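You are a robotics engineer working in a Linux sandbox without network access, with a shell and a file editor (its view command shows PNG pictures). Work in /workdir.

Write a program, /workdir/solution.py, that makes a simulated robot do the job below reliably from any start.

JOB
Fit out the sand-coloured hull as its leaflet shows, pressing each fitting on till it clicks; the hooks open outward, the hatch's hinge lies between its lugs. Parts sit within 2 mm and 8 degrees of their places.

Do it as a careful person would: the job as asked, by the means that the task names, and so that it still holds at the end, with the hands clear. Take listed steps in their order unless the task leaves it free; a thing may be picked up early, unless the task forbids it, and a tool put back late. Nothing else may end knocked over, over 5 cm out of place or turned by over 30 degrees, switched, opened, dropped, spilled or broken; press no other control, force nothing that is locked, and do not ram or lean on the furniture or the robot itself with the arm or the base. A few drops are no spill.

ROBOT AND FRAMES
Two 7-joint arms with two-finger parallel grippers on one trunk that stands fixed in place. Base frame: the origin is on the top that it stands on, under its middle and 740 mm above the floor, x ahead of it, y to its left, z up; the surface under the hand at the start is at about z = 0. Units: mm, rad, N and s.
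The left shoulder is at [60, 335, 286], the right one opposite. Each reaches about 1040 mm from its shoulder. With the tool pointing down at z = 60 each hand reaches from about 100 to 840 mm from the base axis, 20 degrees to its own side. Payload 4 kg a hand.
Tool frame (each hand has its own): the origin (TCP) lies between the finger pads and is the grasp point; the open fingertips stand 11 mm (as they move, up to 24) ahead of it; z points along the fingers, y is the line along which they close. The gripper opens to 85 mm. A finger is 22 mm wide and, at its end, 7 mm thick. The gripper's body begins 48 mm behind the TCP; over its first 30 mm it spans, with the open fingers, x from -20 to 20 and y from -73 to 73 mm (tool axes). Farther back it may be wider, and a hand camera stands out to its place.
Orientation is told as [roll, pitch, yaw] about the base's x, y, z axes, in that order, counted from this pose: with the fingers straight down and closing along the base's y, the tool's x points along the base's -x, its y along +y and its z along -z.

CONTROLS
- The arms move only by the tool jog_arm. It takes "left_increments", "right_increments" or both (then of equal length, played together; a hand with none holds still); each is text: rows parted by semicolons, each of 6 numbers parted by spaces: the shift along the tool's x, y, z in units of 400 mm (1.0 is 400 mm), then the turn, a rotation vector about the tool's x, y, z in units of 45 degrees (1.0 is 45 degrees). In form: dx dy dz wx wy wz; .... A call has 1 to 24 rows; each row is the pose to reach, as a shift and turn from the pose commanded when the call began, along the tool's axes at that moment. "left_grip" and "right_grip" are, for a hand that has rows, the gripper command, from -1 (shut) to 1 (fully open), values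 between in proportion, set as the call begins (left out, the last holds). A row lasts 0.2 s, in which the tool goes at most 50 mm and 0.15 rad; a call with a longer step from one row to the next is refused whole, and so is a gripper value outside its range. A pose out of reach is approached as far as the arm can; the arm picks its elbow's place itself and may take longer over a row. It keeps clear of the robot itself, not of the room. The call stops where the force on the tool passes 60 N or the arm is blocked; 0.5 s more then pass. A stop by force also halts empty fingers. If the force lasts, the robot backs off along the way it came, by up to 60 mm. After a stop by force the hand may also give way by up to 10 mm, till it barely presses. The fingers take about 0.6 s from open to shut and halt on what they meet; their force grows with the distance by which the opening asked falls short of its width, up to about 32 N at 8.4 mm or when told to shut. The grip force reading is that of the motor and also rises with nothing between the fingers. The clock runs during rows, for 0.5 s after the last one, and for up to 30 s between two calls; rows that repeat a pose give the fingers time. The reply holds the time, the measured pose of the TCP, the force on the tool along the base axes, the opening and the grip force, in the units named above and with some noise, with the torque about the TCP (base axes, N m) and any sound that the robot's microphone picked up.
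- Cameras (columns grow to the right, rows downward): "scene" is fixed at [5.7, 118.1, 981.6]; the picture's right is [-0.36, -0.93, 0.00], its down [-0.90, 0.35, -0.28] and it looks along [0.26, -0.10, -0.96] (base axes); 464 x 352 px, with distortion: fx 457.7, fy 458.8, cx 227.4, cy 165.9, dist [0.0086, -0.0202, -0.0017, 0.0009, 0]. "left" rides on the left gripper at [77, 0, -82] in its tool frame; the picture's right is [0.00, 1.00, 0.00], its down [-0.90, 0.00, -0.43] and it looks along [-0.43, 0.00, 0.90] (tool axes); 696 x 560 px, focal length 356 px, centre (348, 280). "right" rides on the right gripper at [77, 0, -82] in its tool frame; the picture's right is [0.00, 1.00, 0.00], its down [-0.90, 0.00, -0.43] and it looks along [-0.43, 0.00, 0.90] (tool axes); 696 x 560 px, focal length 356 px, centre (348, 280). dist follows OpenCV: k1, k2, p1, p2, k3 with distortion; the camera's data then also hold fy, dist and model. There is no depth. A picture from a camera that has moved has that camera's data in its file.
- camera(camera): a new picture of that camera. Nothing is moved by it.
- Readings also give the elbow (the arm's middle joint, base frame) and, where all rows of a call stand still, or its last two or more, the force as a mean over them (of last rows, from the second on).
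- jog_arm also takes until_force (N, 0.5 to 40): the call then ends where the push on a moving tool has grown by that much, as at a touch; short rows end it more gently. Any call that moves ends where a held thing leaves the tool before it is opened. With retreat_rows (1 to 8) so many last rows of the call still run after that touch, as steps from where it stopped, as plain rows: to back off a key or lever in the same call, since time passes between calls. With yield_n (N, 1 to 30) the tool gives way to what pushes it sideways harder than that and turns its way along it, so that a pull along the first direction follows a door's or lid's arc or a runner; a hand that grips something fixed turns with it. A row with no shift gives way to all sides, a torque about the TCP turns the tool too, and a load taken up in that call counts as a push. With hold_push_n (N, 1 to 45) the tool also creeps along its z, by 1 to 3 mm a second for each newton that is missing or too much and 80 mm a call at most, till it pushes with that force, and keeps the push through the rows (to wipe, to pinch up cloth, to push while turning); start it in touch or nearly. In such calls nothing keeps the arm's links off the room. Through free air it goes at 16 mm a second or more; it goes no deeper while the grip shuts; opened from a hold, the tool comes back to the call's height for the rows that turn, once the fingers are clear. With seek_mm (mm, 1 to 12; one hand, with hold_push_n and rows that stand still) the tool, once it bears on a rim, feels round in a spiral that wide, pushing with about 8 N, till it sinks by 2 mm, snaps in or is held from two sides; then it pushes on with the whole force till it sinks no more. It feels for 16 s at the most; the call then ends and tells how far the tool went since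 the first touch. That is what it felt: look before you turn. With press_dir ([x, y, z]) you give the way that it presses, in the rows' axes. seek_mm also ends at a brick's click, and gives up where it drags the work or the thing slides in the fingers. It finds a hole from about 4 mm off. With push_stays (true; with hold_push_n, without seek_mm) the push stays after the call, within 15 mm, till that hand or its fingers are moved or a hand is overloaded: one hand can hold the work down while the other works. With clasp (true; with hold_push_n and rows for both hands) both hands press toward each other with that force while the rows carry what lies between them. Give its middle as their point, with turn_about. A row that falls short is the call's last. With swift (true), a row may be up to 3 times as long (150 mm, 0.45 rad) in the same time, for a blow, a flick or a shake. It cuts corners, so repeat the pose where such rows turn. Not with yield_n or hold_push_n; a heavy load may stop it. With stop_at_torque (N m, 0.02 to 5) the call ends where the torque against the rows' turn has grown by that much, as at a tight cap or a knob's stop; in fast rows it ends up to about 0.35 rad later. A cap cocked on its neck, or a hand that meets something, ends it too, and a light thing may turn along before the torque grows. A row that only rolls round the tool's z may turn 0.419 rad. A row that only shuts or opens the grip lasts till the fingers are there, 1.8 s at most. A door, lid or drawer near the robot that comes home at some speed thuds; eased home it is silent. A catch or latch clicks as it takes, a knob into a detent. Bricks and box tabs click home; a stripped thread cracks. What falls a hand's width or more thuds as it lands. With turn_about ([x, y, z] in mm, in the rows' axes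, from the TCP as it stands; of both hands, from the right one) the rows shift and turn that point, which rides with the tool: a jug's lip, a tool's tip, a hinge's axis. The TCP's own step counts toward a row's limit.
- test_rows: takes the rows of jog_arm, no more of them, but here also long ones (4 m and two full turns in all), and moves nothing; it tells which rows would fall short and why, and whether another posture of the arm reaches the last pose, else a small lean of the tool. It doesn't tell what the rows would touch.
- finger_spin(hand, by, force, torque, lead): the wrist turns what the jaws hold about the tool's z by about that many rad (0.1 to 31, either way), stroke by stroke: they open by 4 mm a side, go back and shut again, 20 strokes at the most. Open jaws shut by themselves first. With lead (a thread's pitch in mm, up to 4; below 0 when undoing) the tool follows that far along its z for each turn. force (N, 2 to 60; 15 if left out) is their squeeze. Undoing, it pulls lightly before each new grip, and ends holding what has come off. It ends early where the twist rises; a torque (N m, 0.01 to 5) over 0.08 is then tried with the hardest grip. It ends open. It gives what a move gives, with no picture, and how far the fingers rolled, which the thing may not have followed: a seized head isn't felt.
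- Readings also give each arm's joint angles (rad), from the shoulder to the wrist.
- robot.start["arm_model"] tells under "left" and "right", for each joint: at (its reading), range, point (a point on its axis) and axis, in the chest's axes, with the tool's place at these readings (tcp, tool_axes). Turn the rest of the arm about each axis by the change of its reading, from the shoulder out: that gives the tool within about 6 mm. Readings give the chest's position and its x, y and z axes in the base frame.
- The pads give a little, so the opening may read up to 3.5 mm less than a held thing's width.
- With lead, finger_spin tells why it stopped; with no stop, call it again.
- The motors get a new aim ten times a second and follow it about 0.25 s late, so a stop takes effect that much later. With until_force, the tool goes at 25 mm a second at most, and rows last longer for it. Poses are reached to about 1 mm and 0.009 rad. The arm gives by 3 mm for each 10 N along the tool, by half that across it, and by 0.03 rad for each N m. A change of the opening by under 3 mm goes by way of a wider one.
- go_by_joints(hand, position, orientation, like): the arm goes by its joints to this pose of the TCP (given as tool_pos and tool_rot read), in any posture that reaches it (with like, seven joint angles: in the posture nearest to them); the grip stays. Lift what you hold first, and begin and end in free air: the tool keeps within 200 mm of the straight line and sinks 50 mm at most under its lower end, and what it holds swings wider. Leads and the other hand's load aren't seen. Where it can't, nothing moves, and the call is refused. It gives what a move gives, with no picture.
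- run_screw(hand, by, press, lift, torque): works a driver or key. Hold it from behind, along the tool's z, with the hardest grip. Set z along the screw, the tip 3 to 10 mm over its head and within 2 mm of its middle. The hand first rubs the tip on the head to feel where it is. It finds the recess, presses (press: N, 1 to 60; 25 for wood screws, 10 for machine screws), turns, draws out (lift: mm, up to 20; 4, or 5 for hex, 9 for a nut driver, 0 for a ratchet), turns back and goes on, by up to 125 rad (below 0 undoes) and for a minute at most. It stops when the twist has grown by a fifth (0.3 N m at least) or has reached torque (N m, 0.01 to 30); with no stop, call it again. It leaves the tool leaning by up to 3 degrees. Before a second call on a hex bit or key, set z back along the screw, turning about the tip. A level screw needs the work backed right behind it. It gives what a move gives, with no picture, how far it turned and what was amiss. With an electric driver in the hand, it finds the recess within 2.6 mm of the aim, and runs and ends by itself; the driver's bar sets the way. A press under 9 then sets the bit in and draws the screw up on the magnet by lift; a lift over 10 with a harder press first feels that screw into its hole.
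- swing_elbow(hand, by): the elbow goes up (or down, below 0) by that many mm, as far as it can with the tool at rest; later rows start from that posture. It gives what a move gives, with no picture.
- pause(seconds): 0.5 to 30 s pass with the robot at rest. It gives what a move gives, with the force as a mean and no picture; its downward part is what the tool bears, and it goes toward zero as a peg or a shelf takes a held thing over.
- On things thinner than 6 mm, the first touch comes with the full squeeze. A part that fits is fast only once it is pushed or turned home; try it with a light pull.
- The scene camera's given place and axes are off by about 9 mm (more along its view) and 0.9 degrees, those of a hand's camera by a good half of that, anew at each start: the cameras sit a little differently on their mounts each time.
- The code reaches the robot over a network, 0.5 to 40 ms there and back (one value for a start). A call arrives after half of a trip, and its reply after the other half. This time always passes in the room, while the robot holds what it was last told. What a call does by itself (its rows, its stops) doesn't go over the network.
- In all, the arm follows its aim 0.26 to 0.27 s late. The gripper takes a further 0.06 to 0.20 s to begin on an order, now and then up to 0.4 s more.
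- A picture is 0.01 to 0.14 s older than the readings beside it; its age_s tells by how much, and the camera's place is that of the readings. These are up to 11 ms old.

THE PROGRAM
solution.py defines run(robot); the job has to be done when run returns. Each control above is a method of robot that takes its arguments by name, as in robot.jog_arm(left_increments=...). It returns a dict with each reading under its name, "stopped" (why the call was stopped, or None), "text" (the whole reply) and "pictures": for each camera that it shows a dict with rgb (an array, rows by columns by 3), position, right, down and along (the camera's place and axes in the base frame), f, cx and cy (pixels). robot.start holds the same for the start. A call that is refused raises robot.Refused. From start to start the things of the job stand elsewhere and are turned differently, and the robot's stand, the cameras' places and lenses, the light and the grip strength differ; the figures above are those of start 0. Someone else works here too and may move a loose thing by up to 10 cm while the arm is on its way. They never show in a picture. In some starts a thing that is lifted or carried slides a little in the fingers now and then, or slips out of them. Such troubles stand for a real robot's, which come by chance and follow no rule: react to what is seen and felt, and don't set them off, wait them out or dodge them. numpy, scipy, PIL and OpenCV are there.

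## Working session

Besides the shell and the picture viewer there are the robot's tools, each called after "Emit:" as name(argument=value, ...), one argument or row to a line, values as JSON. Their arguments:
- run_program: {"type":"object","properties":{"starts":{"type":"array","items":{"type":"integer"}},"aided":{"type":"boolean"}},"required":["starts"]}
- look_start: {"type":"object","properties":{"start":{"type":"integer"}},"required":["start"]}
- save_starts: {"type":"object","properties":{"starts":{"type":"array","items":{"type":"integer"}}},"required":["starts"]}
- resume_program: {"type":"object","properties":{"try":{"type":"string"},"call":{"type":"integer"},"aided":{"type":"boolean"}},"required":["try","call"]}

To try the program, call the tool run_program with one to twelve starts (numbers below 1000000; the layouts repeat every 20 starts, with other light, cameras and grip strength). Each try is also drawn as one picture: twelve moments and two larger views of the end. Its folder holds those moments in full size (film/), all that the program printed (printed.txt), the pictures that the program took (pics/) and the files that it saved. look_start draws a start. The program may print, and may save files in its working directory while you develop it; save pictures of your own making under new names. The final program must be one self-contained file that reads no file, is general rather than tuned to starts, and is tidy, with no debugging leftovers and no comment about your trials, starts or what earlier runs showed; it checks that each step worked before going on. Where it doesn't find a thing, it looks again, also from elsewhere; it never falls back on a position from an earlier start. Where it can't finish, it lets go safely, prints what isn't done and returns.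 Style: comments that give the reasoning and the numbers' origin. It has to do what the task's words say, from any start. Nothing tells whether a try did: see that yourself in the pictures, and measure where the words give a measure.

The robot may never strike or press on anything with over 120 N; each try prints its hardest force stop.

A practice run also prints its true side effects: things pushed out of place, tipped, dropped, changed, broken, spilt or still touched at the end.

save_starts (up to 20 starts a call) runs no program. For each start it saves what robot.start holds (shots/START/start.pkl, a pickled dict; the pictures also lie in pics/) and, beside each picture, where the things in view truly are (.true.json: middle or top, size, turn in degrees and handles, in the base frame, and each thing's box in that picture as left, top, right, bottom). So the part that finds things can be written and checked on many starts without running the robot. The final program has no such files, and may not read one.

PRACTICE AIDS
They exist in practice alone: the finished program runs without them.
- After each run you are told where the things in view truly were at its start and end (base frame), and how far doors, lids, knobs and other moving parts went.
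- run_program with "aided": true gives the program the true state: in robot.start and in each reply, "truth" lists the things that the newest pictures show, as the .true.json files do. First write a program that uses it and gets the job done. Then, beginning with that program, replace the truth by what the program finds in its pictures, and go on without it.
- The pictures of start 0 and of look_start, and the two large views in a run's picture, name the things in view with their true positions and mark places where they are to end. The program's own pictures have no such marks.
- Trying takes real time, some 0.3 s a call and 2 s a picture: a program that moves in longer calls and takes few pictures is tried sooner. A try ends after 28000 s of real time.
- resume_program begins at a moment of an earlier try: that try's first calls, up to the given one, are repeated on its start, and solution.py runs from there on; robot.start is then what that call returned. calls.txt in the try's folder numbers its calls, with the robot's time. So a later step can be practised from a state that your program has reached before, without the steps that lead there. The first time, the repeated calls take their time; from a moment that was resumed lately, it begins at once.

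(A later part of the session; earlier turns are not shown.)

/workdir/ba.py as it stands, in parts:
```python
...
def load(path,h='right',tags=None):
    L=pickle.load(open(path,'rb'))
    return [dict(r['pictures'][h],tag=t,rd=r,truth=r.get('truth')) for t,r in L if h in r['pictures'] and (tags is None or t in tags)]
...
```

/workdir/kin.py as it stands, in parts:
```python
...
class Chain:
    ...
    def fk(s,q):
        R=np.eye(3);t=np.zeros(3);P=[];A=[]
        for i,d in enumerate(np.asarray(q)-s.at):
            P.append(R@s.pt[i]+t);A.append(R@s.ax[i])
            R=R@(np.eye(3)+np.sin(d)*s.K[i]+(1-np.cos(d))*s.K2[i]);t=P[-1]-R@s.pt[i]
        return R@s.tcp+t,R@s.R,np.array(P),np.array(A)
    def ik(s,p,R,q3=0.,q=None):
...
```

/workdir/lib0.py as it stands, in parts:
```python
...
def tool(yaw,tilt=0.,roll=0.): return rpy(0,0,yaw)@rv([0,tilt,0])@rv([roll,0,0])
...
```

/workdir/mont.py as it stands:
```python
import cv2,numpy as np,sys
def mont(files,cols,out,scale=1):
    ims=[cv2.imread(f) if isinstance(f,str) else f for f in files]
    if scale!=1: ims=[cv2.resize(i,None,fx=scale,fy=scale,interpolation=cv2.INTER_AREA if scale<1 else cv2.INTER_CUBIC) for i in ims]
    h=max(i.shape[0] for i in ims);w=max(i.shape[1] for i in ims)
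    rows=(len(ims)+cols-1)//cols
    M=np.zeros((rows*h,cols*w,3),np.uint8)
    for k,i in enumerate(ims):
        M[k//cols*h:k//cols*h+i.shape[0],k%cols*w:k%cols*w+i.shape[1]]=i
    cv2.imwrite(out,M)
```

Emit:
run_program(
  starts=[0,20,40,4,24,9,29,14,17,8],
  aided=true,
)

```text
start 0: the program ran to its end; ended at 141 s after 109 calls; force stops 0; side effects: none; picture: runs/013_start0/film.png
truly, at the start (base frame, mm): large mud flap middle [277.0, 317.0, 27.0], turned -85.0 degrees; large mud flap middle [280.0, 281.0, 27.0], turned -85.0 degrees; large mud flap middle [283.0, 246.0, 27.0], turned -85.0 degrees; large mud flap middle [286.0, 210.0, 27.0], turned -85.0 degrees; large tow hook middle [290.0, 170.0, 26.0], turned -85.0 degrees; large tow hook middle [293.0, 134.0, 26.0], turned -85.0 degrees; large spare wheel middle [163.0, -157.0, 7.0], turned 144.0 degrees; large armour plate middle [206.0, 228.0, 5.0], turned -176.0 degrees; large hatch cover middle [274.0, -117.0, 6.0], turned 142.0 degrees; large stowage box middle [179.0, 56.0, 11.0], turned -175.0 degrees; large sand-coloured hull middle [415.0, 65.0, 36.0], turned -90.0 degrees; fittings rack middle [285.0, 228.0, 8.0], turned -85.0 degrees; leaflet middle [606.0, 59.0, 133.0], turned -91.0 degrees; road wheel middle [409.0, -268.0, 10.0], turned -90.0 degrees; road wheel middle [337.0, -268.0, 10.0], turned -90.0 degrees; toothed drive wheel middle [481.0, -268.0, 10.0], turned -90.0 degrees
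truly, at the end (base frame, mm): large mud flap middle [277.0, 316.0, 27.0], turned -85.0 degrees; large mud flap middle [433.0, 28.0, 54.0], turned 158.0 degrees; large mud flap middle [283.0, 245.0, 27.0], turned -85.0 degrees; large mud flap middle [286.0, 208.0, 27.0], turned -85.0 degrees; large tow hook middle [290.0, 169.0, 26.0], turned -85.0 degrees; large tow hook middle [293.0, 133.0, 26.0], turned -85.0 degrees; large spare wheel middle [163.0, -157.0, 7.0], turned 144.0 degrees; large armour plate middle [206.0, 228.0, 5.0], turned -176.0 degrees; large hatch cover middle [274.0, -117.0, 6.0], turned 142.0 degrees; large stowage box middle [179.0, 57.0, 11.0], turned -175.0 degrees; fittings rack middle [285.0, 226.0, 8.0], turned -85.0 degrees; large sand-coloured hull middle [415.0, 65.0, 36.0], turned -90.0 degrees; road wheel middle [265.0, -268.0, 10.0], turned -90.0 degrees; road wheel middle [409.0, -268.0, 10.0], turned -90.0 degrees; leaflet middle [606.0, 59.0, 133.0], turned -91.0 degrees
[('flap', array([277., 317.]), -85.0, 22, 27), ('flap', array([280., 281.]), -85.0, 22, 27), ('flap', array([283., 246.]), -85.0, 22, 27), ('flap', array([286., 210.]), -85.0, 22, 27), ('plate', array([206., 228.]), 4.0, 44, 1.5), ('box', array([179.,  56.]), 5.0, 40, 6)]
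flap nominal z 24.4 t 14.2
  lift ([0.0, -0.2, 24.7], -85.0, 0, 21.9, 31.7)
  there ([1.0, 0.2, 23.9], -90.0, 0, 21.9, 32.0)
  back ([0.3, 0.0, 23.9], -85.0, 0, 21.9, 31.9)
flap nominal z 24.7 t 36.5
  lift ([-0.1, -0.0, 24.6], -85.0, 0, 21.9, 31.9)
   >> 28 go_by_joints stopped (right hand): the held thing left the tool; the commanded pose is now the measured one
  there ([107.9, 12.8, 76.4], 158.0, 90, 0.1, 25.6)
LOST
flap nominal z 24.7 t 49.2
  lift ([-1.2, -0.2, 24.1], -85.0, 0, 22.3, 32.1)
  there ([-1.0, -0.5, 23.9], -90.0, 0, 22.3, 31.5)
  back ([-1.1, -0.2, 24.9], -85.0, 0, 22.3, 32.0)
flap nominal z 24.4 t 73.3
  lift ([-2.1, -0.4, 24.7], -85.0, 0, 22.2, 31.4)
  there ([-2.1, 0.1, 24.4], -90.0, 0, 22.2, 31.7)
  back ([-2.2, 0.5, 27.2], -85.0, 0, 22.2, 31.7)
plate nominal z 17.9 t 97.0
  lift ([-0.3, 0.3, 18.4], -176.0, 0, 43.7, 31.6)
  there ([-0.2, -0.1, 19.8], 90.0, 4, 43.7, 31.9)
  back ([-0.1, -0.4, 20.2], -176.0, 4, 43.7, 31.8)
box nominal z 17.5 t 123.3
  lift ([-0.5, -0.4, 17.7], -175.0, 0, 39.7, 32.2)
  there ([0.2, 0.1, 17.2], 90.0, 0, 39.7, 31.9)
  back ([-0.3, 0.0, 17.3], -175.0, 0, 39.7, 31.4)

start 20: the program ran to its end; ended at 127 s after 90 calls; force stops 0; side effects: none; picture: runs/013_start20/film.png
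truly, at the start (base frame, mm): large mud flap middle [277.0, 317.0, 27.0], turned -85.0 degrees; large mud flap middle [280.0, 281.0, 27.0], turned -85.0 degrees; large mud flap middle [283.0, 246.0, 27.0], turned -85.0 degrees; large mud flap middle [286.0, 210.0, 27.0], turned -85.0 degrees; large tow hook middle [290.0, 170.0, 26.0], turned -85.0 degrees; large tow hook middle [293.0, 134.0, 26.0], turned -85.0 degrees; large spare wheel middle [163.0, -157.0, 7.0], turned 144.0 degrees; large armour plate middle [206.0, 228.0, 5.0], turned -176.0 degrees; large hatch cover middle [274.0, -117.0, 6.0], turned 142.0 degrees; large stowage box middle [179.0, 56.0, 11.0], turned -175.0 degrees; large sand-coloured hull middle [415.0, 65.0, 36.0], turned -90.0 degrees; fittings rack middle [285.0, 228.0, 8.0], turned -85.0 degrees; leaflet middle [606.0, 59.0, 133.0], turned -91.0 degrees; road wheel middle [409.0, -268.0, 10.0], turned -90.0 degrees; road wheel middle [337.0, -268.0, 10.0], turned -90.0 degrees; toothed drive wheel middle [481.0, -268.0, 10.0], turned -90.0 degrees
truly, at the end (base frame, mm): large mud flap middle [276.0, 291.0, 27.0], turned -83.0 degrees; large mud flap middle [281.0, 271.0, 17.0], turned 120.0 degrees; large mud flap middle [284.0, 219.0, 27.0], turned -84.0 degrees; large tow hook middle [288.0, 180.0, 26.0], turned -85.0 degrees; large tow hook middle [292.0, 144.0, 26.0], turned -85.0 degrees; large spare wheel middle [163.0, -157.0, 7.0], turned 144.0 degrees; large armour plate middle [222.0, 182.0, 5.0], turned -164.0 degrees; large hatch cover middle [274.0, -117.0, 6.0], turned 142.0 degrees; large stowage box middle [179.0, 56.0, 11.0], turned -175.0 degrees; fittings rack middle [282.0, 237.0, 8.0], turned -84.0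 degrees; large sand-coloured hull middle [415.0, 66.0, 36.0], turned -90.0 degrees; road wheel middle [265.0, -268.0, 10.0], turned -90.0 degrees; road wheel middle [409.0, -268.0, 10.0], turned -90.0 degrees; leaflet middle [606.0, 59.0, 133.0], turned -91.0 degrees; road wheel middle [265.0, -340.0, 10.0], turned -90.0 degrees
[('flap', array([277., 317.]), -85.0, 22, 27), ('flap', array([280., 281.]), -85.0, 22, 27), ('flap', array([283., 246.]), -85.0, 22, 27), ('flap', array([286., 210.]), -85.0, 22, 27), ('plate', array([206., 228.]), 4.0, 44, 1.5), ('box', array([179.,  56.]), 5.0, 40, 6)]
flap nominal z 24.4 t 29.8
  lift ([0.8, 0.4, 24.4], -85.0, 0, 22.4, 30.4)
  there ([-80.9, -12.3, 128.4], 136.0, 90, 0.1, 24.6)
LOST
   >> 13 go_by_joints stopped (right hand): the held thing left the tool; the commanded pose is now the measured one
flap nominal z 24.1 t 44.7
  lift ([10.0, -21.3, 83.3], -82.0, 0, 0.0, 25.0)
LOST
flap nominal z 24.8 t 52.2
  lift ([-29.0, -17.7, 83.0], -83.0, 0, 0.0, 24.9)
LOST
   >> 38 jog_arm stopped in row 1 (right hand): the held thing left the tool; the commanded pose is now the measured one
flap nominal z 26.6 t 62.5
  lift ([8.9, -1.6, 83.3], -85.0, 0, 27.0, 18.3)
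  there ([-80.9, -12.3, 127.7], 136.0, 90, 27.0, 18.3)
  back ([9.2, -1.3, 82.9], -85.0, 0, 27.0, 17.6)
plate nominal z 18.3 t 89.9
  lift ([0.7, 0.1, 18.3], -177.0, 1, 44.3, 30.8)
  there ([-0.2, -0.1, 22.0], 90.0, 1, 43.9, 30.2)
   >> 67 go_by_joints stopped (right hand): the held thing left the tool; the commanded pose is now the measured one
  back ([-11.9, -46.5, 105.2], -164.0, 180, 0.0, 24.8)
LOST
box nominal z 16.8 t 108.7
  lift ([-0.2, 0.4, 16.5], -175.0, 0, 40.0, 30.6)
  there ([-0.4, 0.0, 16.9], 90.0, 0, 40.0, 30.8)
  back ([0.5, 0.2, 16.7], -175.0, 0, 40.0, 30.8)

start 40: the program ran to its end; ended at 164 s after 122 calls; force stops 0; side effects: none; picture: runs/013_start40/film.png
truly, at the start (base frame, mm): large mud flap middle [277.0, 317.0, 27.0], turned -85.0 degrees; large mud flap middle [280.0, 281.0, 27.0], turned -85.0 degrees; large mud flap middle [283.0, 246.0, 27.0], turned -85.0 degrees; large mud flap middle [286.0, 210.0, 27.0], turned -85.0 degrees; large tow hook middle [290.0, 170.0, 26.0], turned -85.0 degrees; large tow hook middle [293.0, 134.0, 26.0], turned -85.0 degrees; large spare wheel middle [163.0, -157.0, 7.0], turned 144.0 degrees; large armour plate middle [206.0, 228.0, 5.0], turned -176.0 degrees; large hatch cover middle [274.0, -117.0, 6.0], turned 142.0 degrees; large stowage box middle [179.0, 56.0, 11.0], turned -175.0 degrees; fittings rack middle [285.0, 228.0, 8.0], turned -85.0 degrees; large sand-coloured hull middle [415.0, 65.0, 36.0], turned -90.0 degrees; leaflet middle [606.0, 59.0, 133.0], turned -91.0 degrees; road wheel middle [337.0, -268.0, 10.0], turned -90.0 degrees; road wheel middle [409.0, -268.0, 10.0], turned -90.0 degrees; road wheel middle [265.0, -268.0, 10.0], turned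 -90.0 degrees
truly, at the end (base frame, mm): large mud flap middle [276.0, 317.0, 27.0], turned -85.0 degrees; large mud flap middle [280.0, 281.0, 27.0], turned -84.0 degrees; large mud flap middle [283.0, 244.0, 27.0], turned -85.0 degrees; large mud flap middle [286.0, 209.0, 27.0], turned -85.0 degrees; large tow hook middle [290.0, 169.0, 26.0], turned -85.0 degrees; large tow hook middle [293.0, 134.0, 26.0], turned -85.0 degrees; large armour plate middle [207.0, 228.0, 5.0], turned -177.0 degrees; large hatch cover middle [274.0, -117.0, 6.0], turned 142.0 degrees; large stowage box middle [179.0, 54.0, 11.0], turned -175.0 degrees; fittings rack middle [285.0, 227.0, 8.0], turned -85.0 degrees; large sand-coloured hull middle [415.0, 65.0, 36.0], turned -90.0 degrees; road wheel middle [409.0, -268.0, 10.0], turned -90.0 degrees; leaflet middle [606.0, 59.0, 133.0], turned -91.0 degrees
[('flap', array([277., 317.]), -85.0, 22, 27), ('flap', array([280., 281.]), -85.0, 22, 27), ('flap', array([283., 246.]), -85.0, 22, 27), ('flap', array([286., 210.]), -85.0, 22, 27), ('plate', array([206., 228.]), 4.0, 44, 1.5), ('box', array([179.,  56.]), 5.0, 40, 6)]
flap nominal z 23.9 t 30.9
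  lift ([0.9, 0.2, 23.6], -85.0, 0, 21.7, 32.7)
  there ([0.7, 0.3, 24.1], -90.0, 0, 21.7, 33.2)
  back ([1.1, 0.3, 23.8], -85.0, 0, 21.7, 32.8)
flap nominal z 24.1 t 56.3
  lift ([0.1, 0.5, 24.1], -85.0, 0, 22.1, 32.4)
  there ([1.1, 0.3, 24.2], -90.0, 0, 22.1, 32.6)
  back ([0.3, 0.1, 23.7], -85.0, 0, 22.1, 32.8)
flap nominal z 24.6 t 79.0
  lift ([-0.4, -0.1, 24.3], -85.0, 0, 22.0, 33.0)
  there ([-0.8, 0.0, 24.8], -90.0, 0, 22.0, 32.9)
  back ([-0.7, 0.1, 24.1], -85.0, 0, 22.0, 33.7)
flap nominal z 24.1 t 99.2
  lift ([-0.4, -0.5, 23.7], -85.0, 0, 21.7, 32.6)
  there ([-0.8, 0.2, 24.3], -90.0, 0, 21.7, 32.6)
  back ([-0.6, 0.1, 23.8], -85.0, 0, 21.7, 32.4)
plate nominal z 18.0 t 121.8
  lift ([0.2, -0.1, 17.5], -176.0, 0, 44.0, 32.2)
  there ([-0.1, -0.2, 17.8], 90.0, 0, 44.0, 33.1)
  back ([-0.2, 0.3, 17.6], -176.0, 0, 44.0, 32.5)
box nominal z 16.9 t 145.0
  lift ([0.3, -0.0, 17.3], -175.0, 0, 40.3, 32.3)
  there ([0.4, -0.1, 17.0], 90.0, 0, 40.3, 32.8)
  back ([0.1, 0.3, 16.7], -175.0, 1, 40.3, 32.0)

start 4: the program ran to its end; ended at 164 s after 125 calls; force stops 0; side effects: none; picture: runs/013_start4/film.png
truly, at the start (base frame, mm): large mud flap middle [280.0, 262.0, 27.0], turned -94.0 degrees; large mud flap middle [278.0, 226.0, 27.0], turned -94.0 degrees; large mud flap middle [276.0, 190.0, 27.0], turned -94.0 degrees; large mud flap middle [273.0, 154.0, 27.0], turned -94.0 degrees; large tow hook middle [271.0, 115.0, 26.0], turned -94.0 degrees; large tow hook middle [268.0, 79.0, 26.0], turned -94.0 degrees; large spare wheel middle [235.0, -113.0, 7.0], turned -135.0 degrees; large armour plate middle [187.0, 97.0, 5.0], turned -127.0 degrees; large hatch cover middle [202.0, 231.0, 6.0], turned 85.0 degrees;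 large stowage box middle [149.0, 26.0, 11.0], turned 63.0 degrees; large sand-coloured hull middle [415.0, 65.0, 36.0], turned -90.0 degrees; fittings rack middle [274.0, 172.0, 8.0], turned -94.0 degrees; leaflet middle [628.0, 18.0, 133.0], turned -90.0 degrees; road wheel middle [409.0, -268.0, 10.0], turned -90.0 degrees; road wheel middle [337.0, -268.0, 10.0], turned -90.0 degrees; toothed drive wheel middle [481.0, -268.0, 10.0], turned -90.0 degrees
truly, at the end (base frame, mm): large mud flap middle [281.0, 261.0, 27.0], turned -94.0 degrees; large mud flap middle [278.0, 225.0, 27.0], turned -94.0 degrees; large mud flap middle [276.0, 189.0, 27.0], turned -94.0 degrees; large mud flap middle [273.0, 154.0, 27.0], turned -94.0 degrees; large tow hook middle [271.0, 114.0, 26.0], turned -94.0 degrees; large tow hook middle [268.0, 78.0, 26.0], turned -94.0 degrees; large spare wheel middle [235.0, -113.0, 7.0], turned -135.0 degrees; large armour plate middle [187.0, 96.0, 5.0], turned -127.0 degrees; large hatch cover middle [202.0, 231.0, 6.0], turned 85.0 degrees; large stowage box middle [150.0, 25.0, 11.0], turned 63.0 degrees; fittings rack middle [274.0, 171.0, 8.0], turned -94.0 degrees; large sand-coloured hull middle [415.0, 65.0, 36.0], turned -90.0 degrees; road wheel middle [265.0, -268.0, 10.0], turned -90.0 degrees; road wheel middle [337.0, -268.0, 10.0], turned -90.0 degrees; road wheel middle [265.0, -340.0, 10.0], turned -90.0 degrees; road wheel middle [409.0, -268.0, 10.0], turned -90.0 degrees
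[('flap', array([280., 262.]), -94.0, 22, 27), ('flap', array([278., 226.]), -94.0, 22, 27), ('flap', array([276., 190.]), -94.0, 22, 27), ('flap', array([273., 154.]), -94.0, 22, 27), ('plate', array([187.,  97.]), -127.0, 44, 1.5), ('box', array([149.,  26.]), -117.0, 40, 6)]
flap nominal z 24.7 t 29.9
  lift ([0.2, 0.0, 24.4], -94.0, 0, 21.9, 44.9)
  there ([0.0, -0.2, 24.8], -90.0, 0, 21.9, 44.9)
  back ([-0.0, 0.3, 24.1], -93.0, 0, 21.9, 44.4)
flap nominal z 24.3 t 51.2
  lift ([-1.0, -0.0, 24.3], -94.0, 0, 22.2, 44.4)
  there ([-0.1, 0.1, 26.3], -90.0, 0, 22.2, 44.8)
  back ([-0.6, 0.3, 26.1], -94.0, 0, 22.2, 44.8)
flap nominal z 23.8 t 70.1
  lift ([0.2, 0.0, 23.4], -94.0, 0, 22.2, 44.8)
  there ([-0.8, 0.4, 24.2], -90.0, 0, 22.2, 44.8)
  back ([0.0, -0.1, 23.8], -94.0, 0, 22.2, 44.9)
flap nominal z 24.3 t 93.5
  lift ([-0.7, 0.3, 24.4], -94.0, 0, 22.2, 45.0)
  there ([-0.3, 0.1, 24.4], -90.0, 0, 22.2, 44.9)
  back ([-0.4, -0.2, 23.8], -94.0, 0, 22.2, 44.9)
plate nominal z 18.4 t 116.8
  lift ([-0.9, 0.5, 18.6], -127.0, 0, 44.0, 45.2)
  there ([-0.9, -0.4, 21.9], -90.0, 4, 44.0, 45.1)
  back ([-0.9, -0.4, 22.0], -127.0, 4, 44.0, 44.8)
box nominal z 17.2 t 143.7
  lift ([0.3, 0.1, 17.5], 63.0, 0, 40.0, 44.5)
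  there ([-0.1, -0.4, 19.0], 90.0, 0, 40.0, 45.1)
  back ([0.1, 0.1, 19.0], 63.0, 0, 40.0, 44.6)

start 24: the program ran to its end; ended at 165 s after 124 calls; force stops 0; side effects: none; picture: runs/013_start24/film.png
truly, at the start (base frame, mm): large mud flap middle [280.0, 262.0, 27.0], turned -94.0 degrees; large mud flap middle [278.0, 226.0, 27.0], turned -94.0 degrees; large mud flap middle [276.0, 190.0, 27.0], turned -94.0 degrees; large mud flap middle [273.0, 154.0, 27.0], turned -94.0 degrees; large tow hook middle [271.0, 115.0, 26.0], turned -94.0 degrees; large tow hook middle [268.0, 79.0, 26.0], turned -94.0 degrees; large spare wheel middle [235.0, -113.0, 7.0], turned -135.0 degrees; large armour plate middle [187.0, 97.0, 5.0], turned -127.0 degrees; large hatch cover middle [202.0, 231.0, 6.0], turned 85.0 degrees; large stowage box middle [149.0, 26.0, 11.0], turned 63.0 degrees; large sand-coloured hull middle [415.0, 65.0, 36.0], turned -90.0 degrees; fittings rack middle [274.0, 172.0, 8.0], turned -94.0 degrees; leaflet middle [628.0, 18.0, 133.0], turned -90.0 degrees; road wheel middle [409.0, -268.0, 10.0], turned -90.0 degrees; road wheel middle [337.0, -268.0, 10.0], turned -90.0 degrees; toothed drive wheel middle [481.0, -268.0, 10.0], turned -90.0 degrees
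truly, at the end (base frame, mm): large mud flap middle [280.0, 261.0, 27.0], turned -94.0 degrees; large mud flap middle [277.0, 225.0, 27.0], turned -94.0 degrees; large mud flap middle [276.0, 189.0, 27.0], turned -95.0 degrees; large mud flap middle [272.0, 154.0, 27.0], turned -94.0 degrees; large tow hook middle [270.0, 114.0, 26.0], turned -94.0 degrees; large tow hook middle [268.0, 78.0, 26.0], turned -94.0 degrees; large spare wheel middle [235.0, -113.0, 7.0], turned -135.0 degrees; large armour plate middle [187.0, 96.0, 5.0], turned -126.0 degrees; large hatch cover middle [202.0, 231.0, 6.0], turned 85.0 degrees; large stowage box middle [150.0, 27.0, 11.0], turned 62.0 degrees; fittings rack middle [274.0, 171.0, 8.0], turned -94.0 degrees; large sand-coloured hull middle [415.0, 65.0, 36.0], turned -90.0 degrees; road wheel middle [337.0, -268.0, 10.0], turned -90.0 degrees; road wheel middle [265.0, -340.0, 10.0], turned -90.0 degrees; road wheel middle [337.0, -340.0, 10.0], turned -90.0 degrees
[('flap', array([280., 262.]), -94.0, 22, 27), ('flap', array([278., 226.]), -94.0, 22, 27), ('flap', array([276., 190.]), -94.0, 22, 27), ('flap', array([273., 154.]), -94.0, 22, 27), ('plate', array([187.,  97.]), -127.0, 44, 1.5), ('box', array([149.,  26.]), -117.0, 40, 6)]
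flap nominal z 24.5 t 30.2
  lift ([0.0, -0.2, 24.5], -94.0, 0, 21.8, 20.5)
  there ([-0.0, -0.0, 24.9], -90.0, 1, 21.8, 20.6)
  back ([0.0, 0.2, 24.8], -94.0, 0, 21.8, 20.3)
flap nominal z 24.6 t 49.6
  lift ([-0.6, -0.6, 24.2], -93.0, 0, 22.1, 20.9)
  there ([-0.7, 0.3, 24.1], -89.0, 0, 22.1, 20.9)
  back ([-0.9, 0.0, 23.9], -93.0, 0, 22.1, 20.8)
flap nominal z 24.5 t 72.4
  lift ([-0.1, -0.4, 24.1], -94.0, 1, 22.1, 21.2)
  there ([-0.0, 0.4, 24.8], -90.0, 1, 22.1, 20.7)
  back ([-0.1, 0.3, 24.7], -94.0, 1, 22.1, 20.4)
flap nominal z 24.5 t 95.4
  lift ([-0.6, 0.5, 24.2], -94.0, 0, 21.9, 20.4)
  there ([-1.1, 0.1, 24.0], -89.0, 0, 21.9, 20.8)
  back ([-0.6, -0.0, 23.9], -94.0, 0, 21.9, 20.9)
plate nominal z 17.9 t 118.1
  lift ([-0.3, -0.2, 18.0], -127.0, 0, 43.9, 20.9)
  there ([0.1, -0.1, 17.8], -90.0, 0, 43.9, 20.9)
  back ([0.1, -0.1, 17.9], -127.0, 0, 43.9, 21.3)
box nominal z 17.3 t 145.2
  lift ([0.3, 0.1, 17.2], 63.0, 0, 40.1, 21.0)
  there ([0.8, 0.3, 16.9], 90.0, 0, 40.1, 21.0)
  back ([0.1, -0.2, 17.1], 63.0, 0, 40.1, 21.5)

start 9: the program ran to its end; ended at 114 s after 85 calls; force stops 0; side effects: none; picture: runs/013_start9/film.png
truly, at the start (base frame, mm): large mud flap middle [284.0, 250.0, 27.0], turned -92.0 degrees; large mud flap middle [283.0, 214.0, 27.0], turned -92.0 degrees; large mud flap middle [282.0, 178.0, 27.0], turned -92.0 degrees; large mud flap middle [280.0, 142.0, 27.0], turned -92.0 degrees; large tow hook middle [267.0, 15.0, 19.0], turned -41.0 degrees; large tow hook middle [277.0, 67.0, 26.0], turned -92.0 degrees; large spare wheel middle [271.0, -39.0, 7.0], turned -7.0 degrees; large armour plate middle [162.0, -179.0, 5.0], turned -46.0 degrees; large hatch cover middle [144.0, 103.0, 6.0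], turned -19.0 degrees; large stowage box middle [235.0, -97.0, 11.0], turned -143.0 degrees; fittings rack middle [281.0, 160.0, 8.0], turned -92.0 degrees; large sand-coloured hull middle [415.0, 65.0, 36.0], turned -90.0 degrees; leaflet middle [616.0, 49.0, 133.0], turned -87.0 degrees; road wheel middle [409.0, -268.0, 10.0], turned -90.0 degrees; road wheel middle [337.0, -268.0, 10.0], turned -90.0 degrees; toothed drive wheel middle [481.0, -268.0, 10.0], turned -90.0 degrees
truly, at the end (base frame, mm): large mud flap middle [285.0, 250.0, 27.0], turned -92.0 degrees; large mud flap middle [283.0, 214.0, 27.0], turned -92.0 degrees; large mud flap middle [282.0, 178.0, 27.0], turned -92.0 degrees; large mud flap middle [280.0, 142.0, 27.0], turned -92.0 degrees; large tow hook middle [267.0, 15.0, 19.0], turned -41.0 degrees; large tow hook middle [277.0, 67.0, 26.0], turned -92.0 degrees; large spare wheel middle [271.0, -39.0, 7.0], turned -7.0 degrees; large armour plate middle [162.0, -179.0, 5.0], turned -46.0 degrees; large hatch cover middle [144.0, 103.0, 6.0], turned -19.0 degrees; large stowage box middle [225.0, -84.0, 11.0], turned -143.0 degrees; road wheel middle [265.0, -268.0, 10.0], turned -90.0 degrees; road wheel middle [337.0, -268.0, 10.0], turned -90.0 degrees; large sand-coloured hull middle [415.0, 65.0, 36.0], turned -90.0 degrees; road wheel middle [409.0, -268.0, 10.0], turned -90.0 degrees; road wheel middle [265.0, -340.0, 10.0], turned -90.0 degrees; road wheel middle [337.0, -340.0, 10.0], turned -90.0 degrees
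[('flap', array([284., 250.]), -92.0, 22, 27), ('flap', array([283., 214.]), -92.0, 22, 27), ('flap', array([282., 178.]), -92.0, 22, 27), ('flap', array([280., 142.]), -92.0, 22, 27), ('box', array([235., -97.]), 37.0, 40, 6)]
   !! 3 go_by_joints it found no way there; nothing moved
it found no way there; nothing moved
flap nominal z 24.4 t 15.3
  lift ([0.9, 0.2, 23.6], -92.0, 0, 21.8, 30.8)
  there ([0.0, -0.0, 24.3], -90.0, 0, 21.8, 30.3)
  back ([-0.0, -0.3, 24.3], -93.0, 0, 21.8, 30.7)
flap nominal z 24.3 t 37.3
  lift ([-0.1, 0.0, 23.8], -92.0, 0, 21.9, 30.6)
  there ([-0.1, -0.1, 24.2], -90.0, 0, 21.9, 30.8)
  back ([-0.3, 0.0, 24.2], -92.0, 0, 21.9, 31.0)
flap nominal z 24.4 t 59.3
  lift ([0.5, -0.5, 24.0], -92.0, 0, 22.0, 30.7)
  there ([0.9, -0.3, 24.1], -90.0, 0, 22.0, 30.7)
  back ([0.4, -0.2, 24.4], -92.0, 0, 22.0, 31.1)
box nominal z 18.7 t 91.8
   >> 73 go_by_joints stopped (right hand): the held thing left the tool; the commanded pose is now the measured one
  lift ([2.6, 11.9, 31.8], -143.0, 3, 27.3, 18.5)
  there ([-6.9, -192.6, 119.6], -143.0, 0, 27.3, 17.7)
  back ([-0.0, 13.5, 99.3], -143.0, 0, 27.3, 17.8)

start 29: the program ran to its end; ended at 136 s after 95 calls; force stops 0; side effects: none; picture: runs/013_start29/film.png
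truly, at the start (base frame, mm): large mud flap middle [284.0, 250.0, 27.0], turned -92.0 degrees; large mud flap middle [283.0, 214.0, 27.0], turned -92.0 degrees; large mud flap middle [282.0, 178.0, 27.0], turned -92.0 degrees; large mud flap middle [280.0, 142.0, 27.0], turned -92.0 degrees; large tow hook middle [267.0, 15.0, 19.0], turned -41.0 degrees; large tow hook middle [277.0, 67.0, 26.0], turned -92.0 degrees; large spare wheel middle [271.0, -39.0, 7.0], turned -7.0 degrees; large armour plate middle [162.0, -179.0, 5.0], turned -46.0 degrees; large hatch cover middle [144.0, 103.0, 6.0], turned -19.0 degrees; large stowage box middle [235.0, -97.0, 11.0], turned -143.0 degrees; large sand-coloured hull middle [415.0, 65.0, 36.0], turned -90.0 degrees; leaflet middle [616.0, 49.0, 133.0], turned -87.0 degrees; fittings rack middle [281.0, 160.0, 8.0], turned -92.0 degrees; road wheel middle [409.0, -268.0, 10.0], turned -90.0 degrees; road wheel middle [337.0, -268.0, 10.0], turned -90.0 degrees; toothed drive wheel middle [481.0, -268.0, 10.0], turned -90.0 degrees
truly, at the end (base frame, mm): large mud flap middle [471.0, -238.0, 2.0], turned -143.0 degrees; large mud flap middle [283.0, 209.0, 27.0], turned -92.0 degrees; large mud flap middle [413.0, 11.0, 61.0], turned 151.0 degrees; large mud flap middle [280.0, 141.0, 27.0], turned -92.0 degrees; large tow hook middle [267.0, 15.0, 19.0], turned -41.0 degrees; large tow hook middle [277.0, 65.0, 26.0], turned -92.0 degrees; large spare wheel middle [271.0, -39.0, 7.0], turned -7.0 degrees; large armour plate middle [162.0, -179.0, 5.0], turned -46.0 degrees; large hatch cover middle [144.0, 103.0, 6.0], turned -19.0 degrees; large stowage box middle [235.0, -97.0, 11.0], turned -143.0 degrees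; road wheel middle [265.0, -268.0, 10.0], turned -90.0 degrees; road wheel middle [337.0, -268.0, 10.0], turned -90.0 degrees; large sand-coloured hull middle [436.0, 44.0, 43.0], turned -97.0 degrees; road wheel middle [409.0, -268.0, 10.0], turned -90.0 degrees; fittings rack middle [281.0, 159.0, 8.0], turned -92.0 degrees; road wheel middle [409.0, -340.0, 10.0], turned -90.0 degrees
[('flap', array([284., 250.]), -92.0, 22, 27), ('flap', array([283., 214.]), -92.0, 22, 27), ('flap', array([282., 178.]), -92.0, 22, 27), ('flap', array([280., 142.]), -92.0, 22, 27), ('box', array([235., -97.]), 37.0, 40, 6)]
flap nominal z 23.9 t 30.3
  lift ([-0.0, 0.0, 23.7], -92.0, 1, 21.6, 23.9)
  there ([-55.8, 42.3, 120.5], 90.0, 107, 0.1, 19.7)
LOST
   >> 16 go_by_joints stopped (right hand): the held thing left the tool; the commanded pose is now the measured one
flap nominal z 24.3 t 44.2
  lift ([4.2, 0.2, 23.9], -92.0, 15, 22.0, 23.8)
  there ([3.7, 0.2, 24.1], -91.0, 15, 22.0, 23.4)
  back ([3.1, -0.4, 24.3], -92.0, 15, 22.0, 24.1)
flap nominal z 24.1 t 66.3
  lift ([-0.4, 0.1, 23.9], -92.0, 0, 21.9, 23.5)
  there ([-1.2, 0.1, 23.9], -90.0, 0, 21.9, 24.1)
   >> 50 go_by_joints stopped (right hand): the held thing left the tool; the commanded pose is now the measured one
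  back ([-16.0, -23.8, 85.6], -92.0, 0, 0.3, 19.3)
LOST
flap nominal z 24.2 t 80.1
  lift ([-1.4, -0.1, 24.0], -92.0, 0, 22.0, 23.9)
  there ([-0.7, 0.1, 23.9], -90.0, 0, 22.0, 23.9)
  back ([-0.5, 0.3, 24.2], -92.0, 0, 22.0, 23.7)
box nominal z 17.8 t 112.0
  lift ([0.0, 0.1, 18.1], -143.0, 0, 40.0, 23.9)
  there ([-0.1, -0.2, 17.7], 90.0, 0, 40.0, 23.5)
  back ([-0.4, -0.1, 20.0], -143.0, 0, 40.0, 24.2)

start 14: the program ran to its end; ended at 115 s after 88 calls; force stops 0; side effects: none; picture: runs/013_start14/film.png
truly, at the start (base frame, mm): large mud flap middle [292.0, 277.0, 27.0], turned -103.0 degrees; large mud flap middle [284.0, 242.0, 27.0], turned -103.0 degrees; large mud flap middle [276.0, 207.0, 27.0], turned -103.0 degrees; large mud flap middle [267.0, 172.0, 27.0], turned -103.0 degrees; large tow hook middle [258.0, 133.0, 26.0], turned -103.0 degrees; large tow hook middle [250.0, 98.0, 26.0], turned -103.0 degrees; large spare wheel middle [212.0, -70.0, 7.0], turned 33.0 degrees; large armour plate middle [115.0, 30.0, 5.0], turned -6.0 degrees; large hatch cover middle [129.0, 169.0, 6.0], turned 125.0 degrees; large stowage box middle [213.0, -179.0, 11.0], turned 24.0 degrees; large sand-coloured hull middle [415.0, 65.0, 36.0], turned -90.0 degrees; leaflet middle [613.0, 92.0, 133.0], turned -91.0 degrees; fittings rack middle [271.0, 189.0, 8.0], turned -103.0 degrees; road wheel middle [409.0, -268.0, 10.0], turned -90.0 degrees; road wheel middle [337.0, -268.0, 10.0], turned -90.0 degrees; toothed drive wheel middle [481.0, -268.0, 10.0], turned -90.0 degrees
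truly, at the end (base frame, mm): large mud flap middle [292.0, 276.0, 27.0], turned -103.0 degrees; large mud flap middle [284.0, 241.0, 27.0], turned -103.0 degrees; large mud flap middle [276.0, 206.0, 27.0], turned -103.0 degrees; large mud flap middle [267.0, 171.0, 27.0], turned -103.0 degrees; large tow hook middle [258.0, 133.0, 26.0], turned -103.0 degrees; large tow hook middle [250.0, 97.0, 26.0], turned -103.0 degrees; large spare wheel middle [212.0, -70.0, 7.0], turned 33.0 degrees; large armour plate middle [115.0, 30.0, 5.0], turned -6.0 degrees; large hatch cover middle [129.0, 169.0, 6.0], turned 125.0 degrees; large stowage box middle [213.0, -179.0, 11.0], turned 24.0 degrees; fittings rack middle [271.0, 188.0, 8.0], turned -103.0 degrees; large sand-coloured hull middle [415.0, 65.0, 36.0], turned -90.0 degrees; leaflet middle [613.0, 92.0, 133.0], turned -91.0 degrees
[('flap', array([292., 277.]), -103.0, 22, 27), ('flap', array([284., 242.]), -103.0, 22, 27), ('flap', array([276., 207.]), -103.0, 22, 27), ('flap', array([267., 172.]), -103.0, 22, 27)]
flap nominal z 24.2 t 29.3
  lift ([0.4, -0.1, 23.5], -103.0, 0, 21.9, 22.7)
  there ([-0.1, 0.3, 26.0], -90.0, 0, 21.9, 23.2)
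  back ([-0.1, 0.1, 25.8], -103.0, 0, 21.9, 23.2)
flap nominal z 24.2 t 53.7
  lift ([-0.7, -0.1, 24.6], -103.0, 0, 21.8, 22.5)
  there ([-1.0, 0.0, 23.7], -90.0, 0, 21.8, 22.9)
  back ([-0.4, -0.0, 24.0], -103.0, 0, 21.8, 22.7)
flap nominal z 24.4 t 77.4
  lift ([-0.7, 0.2, 24.3], -103.0, 0, 22.2, 22.7)
  there ([-1.4, 0.4, 24.0], -90.0, 0, 22.2, 23.0)
  back ([-1.1, 0.4, 24.1], -103.0, 1, 22.2, 23.0)
flap nominal z 24.2 t 98.8
  lift ([-0.9, -0.1, 24.2], -103.0, 1, 21.9, 23.2)
  there ([-0.7, 0.0, 23.6], -90.0, 1, 21.9, 23.2)
  back ([-0.9, -0.5, 26.9], -103.0, 0, 21.9, 22.9)

start 17: the program ran to its end; ended at 150 s after 115 calls; force stops 0; side effects: none; picture: runs/013_start17/film.png
truly, at the start (base frame, mm): large mud flap middle [288.0, 253.0, 27.0], turned -90.0 degrees; large mud flap middle [288.0, 217.0, 27.0], turned -90.0 degrees; large mud flap middle [288.0, 181.0, 27.0], turned -90.0 degrees; large mud flap middle [289.0, 145.0, 27.0], turned -90.0 degrees; large tow hook middle [231.0, 40.0, 19.0], turned 88.0 degrees; large tow hook middle [310.0, 96.0, 24.0], turned 66.0 degrees; large spare wheel middle [149.0, -165.0, 7.0], turned -4.0 degrees; large armour plate middle [271.0, -120.0, 5.0], turned -155.0 degrees; large hatch cover middle [202.0, -35.0, 6.0], turned -179.0 degrees; large stowage box middle [201.0, 198.0, 11.0], turned -39.0 degrees; large sand-coloured hull middle [415.0, 65.0, 36.0], turned -90.0 degrees; leaflet middle [612.0, -15.0, 133.0], turned -89.0 degrees; fittings rack middle [288.0, 163.0, 8.0], turned -90.0 degrees; road wheel middle [409.0, -268.0, 10.0], turned -90.0 degrees; road wheel middle [337.0, -268.0, 10.0], turned -90.0 degrees; toothed drive wheel middle [481.0, -268.0,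 10.0], turned -90.0 degrees
truly, at the end (base frame, mm): large mud flap middle [288.0, 252.0, 27.0], turned -90.0 degrees; large mud flap middle [288.0, 217.0, 27.0], turned -90.0 degrees; large mud flap middle [288.0, 180.0, 27.0], turned -90.0 degrees; large mud flap middle [289.0, 145.0, 27.0], turned -90.0 degrees; large tow hook middle [231.0, 40.0, 19.0], turned 88.0 degrees; large tow hook middle [310.0, 96.0, 24.0], turned 67.0 degrees; large hatch cover middle [202.0, -35.0, 6.0], turned -179.0 degrees; large stowage box middle [202.0, 198.0, 11.0], turned -39.0 degrees; fittings rack middle [289.0, 162.0, 8.0], turned -90.0 degrees; large sand-coloured hull middle [415.0, 65.0, 36.0], turned -90.0 degrees
[('flap', array([288., 253.]), -90.0, 22, 27), ('flap', array([288., 217.]), -90.0, 22, 27), ('flap', array([288., 181.]), -90.0, 22, 27), ('flap', array([289., 145.]), -90.0, 22, 27), ('plate', array([ 271., -120.]), 25.0, 44, 1.5), ('box', array([201., 198.]), -39.0, 40, 6)]
flap nominal z 24.8 t 14.3
  lift ([-0.1, -0.0, 24.7], -90.0, 0, 21.9, 28.6)
  there ([0.5, -0.1, 24.1], -90.0, 0, 21.9, 28.8)
  back ([-0.1, 0.1, 24.2], -90.0, 0, 21.9, 28.6)
flap nominal z 24.3 t 34.2
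  lift ([0.0, 0.2, 23.7], -90.0, 0, 22.0, 28.6)
  there ([0.0, 0.1, 23.9], -90.0, 0, 22.0, 28.9)
  back ([-0.2, -0.0, 23.8], -90.0, 0, 22.0, 28.8)
flap nominal z 24.6 t 53.1
  lift ([0.3, 0.1, 24.0], -90.0, 0, 21.9, 28.9)
  there ([-0.2, 0.0, 24.7], -90.0, 0, 21.9, 28.3)
  back ([0.3, -0.2, 24.9], -90.0, 0, 21.9, 28.8)
flap nominal z 23.9 t 74.2
  lift ([-0.5, -0.0, 23.4], -90.0, 1, 21.7, 29.1)
  there ([-0.3, -0.3, 24.3], -90.0, 1, 21.7, 29.1)
  back ([-0.8, 0.2, 23.7], -90.0, 1, 21.7, 29.1)
plate nominal z 18.1 t 100.0
  lift ([0.1, -0.3, 18.1], -155.0, 0, 43.8, 28.6)
  there ([0.0, 0.3, 18.4], 90.0, 0, 43.8, 28.9)
  back ([0.2, -0.1, 18.0], -155.0, 0, 43.8, 28.7)
box nominal z 17.0 t 133.7
  lift ([-1.3, -0.1, 17.2], -39.0, 0, 39.5, 28.8)
  there ([-0.9, -0.1, 17.4], -90.0, 0, 39.5, 28.9)
  back ([-0.9, 0.7, 17.0], -39.0, 0, 39.5, 28.3)

start 8: the program ran to its end; ended at 167 s after 121 calls; force stops 0; side effects: none; picture: runs/013_start8/film.png
truly, at the start (base frame, mm): large mud flap middle [307.0, 296.0, 27.0], turned -97.0 degrees; large mud flap middle [302.0, 260.0, 27.0], turned -97.0 degrees; large mud flap middle [298.0, 225.0, 27.0], turned -97.0 degrees; large mud flap middle [293.0, 189.0, 27.0], turned -97.0 degrees; large tow hook middle [276.0, 54.0, 19.0], turned -126.0 degrees; large tow hook middle [284.0, 114.0, 26.0], turned -97.0 degrees; large spare wheel middle [214.0, 192.0, 7.0], turned 78.0 degrees; large armour plate middle [367.0, -185.0, 5.0], turned 65.0 degrees; large hatch cover middle [274.0, -106.0, 6.0], turned 121.0 degrees; large stowage box middle [178.0, -56.0, 11.0], turned -171.0 degrees; large sand-coloured hull middle [415.0, 65.0, 36.0], turned -90.0 degrees; leaflet middle [620.0, 144.0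, 133.0], turned -89.0 degrees; fittings rack middle [296.0, 207.0, 8.0], turned -97.0 degrees; road wheel middle [409.0, -268.0, 10.0], turned -90.0 degrees; road wheel middle [337.0, -268.0, 10.0], turned -90.0 degrees; toothed drive wheel middle [481.0, -268.0, 10.0], turned -90.0 degrees
truly, at the end (base frame, mm): large mud flap middle [306.0, 295.0, 27.0], turned -97.0 degrees; large mud flap middle [302.0, 260.0, 27.0], turned -97.0 degrees; large mud flap middle [298.0, 224.0, 27.0], turned -96.0 degrees; large mud flap middle [293.0, 188.0, 27.0], turned -98.0 degrees; large tow hook middle [276.0, 54.0, 19.0], turned -126.0 degrees; large tow hook middle [283.0, 113.0, 26.0], turned -97.0 degrees; large spare wheel middle [214.0, 192.0, 7.0], turned 78.0 degrees; large armour plate middle [366.0, -185.0, 5.0], turned 65.0 degrees; large hatch cover middle [274.0, -106.0, 6.0], turned 121.0 degrees; large stowage box middle [178.0, -56.0, 11.0], turned -171.0 degrees; road wheel middle [265.0, -268.0, 10.0], turned -90.0 degrees; large sand-coloured hull middle [415.0, 65.0, 36.0], turned -90.0 degrees; road wheel middle [337.0, -268.0, 10.0], turned -90.0 degrees; fittings rack middle [295.0, 206.0, 8.0], turned -97.0 degrees; road wheel middle [409.0, -268.0, 10.0], turned -90.0 degrees; road wheel middle [337.0, -340.0, 10.0], turned -90.0 degrees
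[('flap', array([307., 296.]), -97.0, 22, 27), ('flap', array([302., 260.]), -97.0, 22, 27), ('flap', array([298., 225.]), -97.0, 22, 27), ('flap', array([293., 189.]), -97.0, 22, 27), ('plate', array([ 367., -185.]), -115.0, 44, 1.5), ('box', array([178., -56.]), 9.0, 40, 6)]
flap nominal z 23.7 t 32.6
  lift ([0.4, -0.2, 23.9], -97.0, 0, 22.4, 35.5)
  there ([0.1, 0.0, 24.1], -90.0, 0, 22.4, 35.8)
  back ([0.2, -0.1, 23.9], -97.0, 0, 22.4, 36.1)
flap nominal z 24.0 t 54.3
  lift ([-0.4, -0.1, 24.0], -97.0, 0, 22.0, 35.2)
  there ([0.2, 0.2, 24.3], -90.0, 0, 22.0, 35.8)
  back ([-0.0, 0.4, 23.8], -97.0, 0, 22.0, 35.7)
flap nominal z 23.9 t 78.4
  lift ([-1.0, -0.5, 24.3], -97.0, 0, 21.8, 35.8)
  there ([-1.0, -0.2, 23.5], -90.0, 0, 21.8, 36.1)
  back ([-0.2, -0.0, 24.0], -98.0, 0, 21.8, 36.4)
flap nominal z 24.1 t 100.0
  lift ([-0.6, 0.0, 23.9], -97.0, 0, 21.9, 36.2)
  there ([-0.0, 0.3, 24.5], -90.0, 0, 21.9, 35.1)
  back ([-0.1, -0.2, 24.2], -97.0, 0, 21.9, 35.8)
plate nominal z 18.3 t 122.6
  lift ([-1.5, -0.1, 18.3], 65.0, 0, 43.9, 35.5)
  there ([-0.8, 0.1, 17.7], 90.0, 0, 43.9, 35.5)
  back ([-1.0, 0.8, 18.3], 65.0, 0, 43.9, 36.3)
box nominal z 17.2 t 146.2
  lift ([0.0, -0.1, 17.0], -171.0, 0, 39.9, 35.5)
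  there ([0.0, -0.3, 16.8], 90.0, 0, 39.9, 35.4)
  back ([0.5, 0.5, 17.0], -171.0, 0, 39.9, 35.2)
```

```bash
cd /workdir; for s in 0 20 29 9; do echo == $s; awk '/^#/{c=$0} /^right_tool_pos/{p=$0} /^right_ft/{f=$0} /left the tool|leant|heard/{print substr(c,1,110); flag=1; print} flag&&/^right_grip/{print p,f,$0; flag=0}' runs/013_start$s/replies.txt | cut -c1-160; done
python -c "
import pickle,numpy as np
from lib0 import *;from kin import *
np.set_printoptions(suppress=True,precision=0)
st=pickle.load(open('shots/0/start.pkl','rb'));C=Chain(st,'right')
a=C.ik(np.array([280,281,110.]),tool(np.radians(-85)));b=C.ik(np.array([420,-80,130.]),tool(-np.pi/2))
for t in np.linspace(0,1,9): print(C.fk(a+(b-a)*t)[0])
"
```

```text
== 0
#28 go_by_joints {'hand': 'right', 'position': [420.0, -80.0, 130.0], 'orientation': [0.0, 0.0, -1.57079632679
stopped (right hand): the held thing left the tool; the commanded pose is now the measured one
right_tool_pos: [420.2, -80.1, 130.2] right_ft_force: [-0.5, 0.6, -0.3] right_grip_width: 0.1
== 20
#13 go_by_joints {'hand': 'right', 'position': [280.0, 281.0, 130.0], 'orientation': [0.0, 0.0, -1.48352986419
stopped (right hand): the held thing left the tool; the commanded pose is now the measured one
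right_tool_pos: [420.2, -79.9, 130.3] right_ft_force: [0.0, 0.4, -1.1] right_grip_width: 0.1
#38 jog_arm {'right_increments': '0 0 0 0 0 0', 'right_grip': -1}
stopped in row 1 (right hand): the held thing left the tool; the commanded pose is now the measured one
right_tool_pos: [286.0, 210.2, 110.3] right_ft_force: [0.1, 0.4, 0.6] right_grip_width: 27.0
#67 go_by_joints {'hand': 'right', 'position': [206.0, 228.0, 110.0], 'orientation': [0.0, 0.0, 0.069813170079
stopped (right hand): the held thing left the tool; the commanded pose is now the measured one
right_tool_pos: [207.0, 227.8, 110.1] right_ft_force: [-0.1, 0.2, 0.7] right_grip_width: 0.0
== 29
#16 go_by_joints {'hand': 'right', 'position': [283.0, 214.0, 130.0], 'orientation': [0.0, 0.0, -1.60570291183
stopped (right hand): the held thing left the tool; the commanded pose is now the measured one
right_tool_pos: [420.1, -80.6, 129.8] right_ft_force: [-0.5, -0.4, 0.4] right_grip_width: 0.1
#50 go_by_joints {'hand': 'right', 'position': [282.0, 178.0, 110.0], 'orientation': [0.0, 0.0, -1.60570291183
stopped (right hand): the held thing left the tool; the commanded pose is now the measured one
right_tool_pos: [304.2, 156.3, 112.6] right_ft_force: [1.3, -0.4, 0.2] right_grip_width: 0.3
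== 9
#73 go_by_joints {'hand': 'right', 'position': [235.0, -97.0, 110.0], 'orientation': [0.0, 0.0, 0.645771823237
stopped (right hand): the held thing left the tool; the commanded pose is now the measured one
right_tool_pos: [420.2, -79.7, 130.2] right_ft_force: [1.0, 0.1, -0.8] right_grip_width: 27.3
[280. 281. 110.]
[318. 244. 115.]
[351. 203. 119.]
[379. 159. 122.]
[400. 112. 125.]
[415.  64. 127.]
[423.  16. 129.]
[425. -33. 130.]
[420. -80. 130.]
```

```bash
cd /workdir; python -c "
from ba import *
from mont import mont
L=pickle.load(open('runs/013_start29/log.pkl','rb'))
for t,r in L:
    print(t,r['time_s'],[(x['name'][6:10],x['centre'],x['tilt']) for x in r['truth'] if 'sand' in x['name'] or ('flap' in x['name'] and x['centre'][2]!=27)])
mont([r['pictures']['right']['rgb'][:,:,::-1] for t,r in L[:8]],4,'v/a.png',.6)
"; sed -n 12,60p runs/013_start29/calls.txt | cut -c1-150 | grep -v camera | head -40
```

```text
flap 31.4 [('mud ', [284.0, 250.0, 86.0], 1), ('sand', [415.0, 65.0, 36.0], 0)]
flap 35.1 [('mud ', [462.0, -136.0, 9.0], 107), ('sand', [415.0, 65.0, 36.0], 0)]
flap 45.4 [('mud ', [462.0, -136.0, 9.0], 107), ('mud ', [283.0, 218.0, 86.0], 15), ('sand', [352.0, 67.0, 79.0], 81)]
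flap 49.0 [('mud ', [471.0, -238.0, 2.0], 90), ('mud ', [420.0, -76.0, 106.0], 15), ('sand', [436.0, 44.0, 43.0], 0)]
flap 52.6 [('mud ', [471.0, -238.0, 2.0], 90), ('mud ', [283.0, 217.0, 86.0], 15), ('sand', [436.0, 44.0, 43.0], 0)]
flap 67.5 [('mud ', [471.0, -238.0, 2.0], 90), ('mud ', [282.0, 178.0, 86.0], 0), ('sand', [436.0, 44.0, 43.0], 0)]
flap 71.2 [('mud ', [471.0, -238.0, 2.0], 90), ('mud ', [420.0, -81.0, 106.0], 0), ('sand', [436.0, 44.0, 43.0], 0)]
flap 74.6 [('mud ', [471.0, -238.0, 2.0], 90), ('mud ', [413.0, 11.0, 61.0], 90), ('sand', [436.0, 44.0, 43.0], 0)]
flap 81.2 [('mud ', [471.0, -238.0, 2.0], 90), ('mud ', [413.0, 11.0, 61.0], 90), ('mud ', [280.0, 141.0, 86.0], 0), ('sand', [436.0, 44.0, 43.0], 0)]
flap 84.9 [('mud ', [471.0, -238.0, 2.0], 90), ('mud ', [413.0, 11.0, 61.0], 90), ('mud ', [420.0, -81.0, 106.0], 0), ('sand', [436.0, 44.0, 43.0], 0)]
flap 88.4 [('mud ', [471.0, -238.0, 2.0], 90), ('mud ', [413.0, 11.0, 61.0], 90), ('mud ', [280.0, 141.0, 86.0], 0), ('sand', [436.0, 44.0, 43.0], 0)]
box 113.7 [('mud ', [471.0, -238.0, 2.0], 90), ('mud ', [413.0, 11.0, 61.0], 90), ('sand', [436.0, 44.0, 43.0], 0)]
box 120.3 [('mud ', [471.0, -238.0, 2.0], 90), ('mud ', [413.0, 11.0, 61.0], 90), ('sand', [436.0, 44.0, 43.0], 0)]
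box 127.6 [('mud ', [471.0, -238.0, 2.0], 90), ('mud ', [413.0, 11.0, 61.0], 90), ('sand', [436.0, 44.0, 43.0], 0)]
13 34.0 s go_by_joints
14 35.1 s pause
16 35.9 s go_by_joints
17 36.9 s pause
18 38.1 s jog_arm
19 40.8 s go_by_joints
20 41.5 s go_by_joints
21 42.3 s go_by_joints
22 43.1 s go_by_joints
23 44.2 s jog_arm
24 45.4 s go_by_joints
26 48.0 s go_by_joints
27 49.0 s pause
29 51.6 s go_by_joints
30 52.6 s pause
32 53.8 s go_by_joints
33 54.5 s go_by_joints
34 56.5 s jog_arm
35 57.4 s jog_arm
36 58.7 s go_by_joints
37 59.8 s go_by_joints
38 60.9 s pause
39 61.6 s jog_arm
40 62.9 s go_by_joints
41 63.7 s go_by_joints
42 64.4 s go_by_joints
43 65.2 s go_by_joints
44 66.3 s jog_arm
45 67.5 s go_by_joints
47 70.1 s go_by_joints
48 71.2 s pause
50 73.5 s go_by_joints
51 74.6 s pause
53 75.6 s go_by_joints
54 76.7 s pause
55 77.8 s jog_arm
56 79.1 s go_by_joints
57 80.1 s jog_arm
58 81.2 s go_by_joints
60 83.8 s go_by_joints
```

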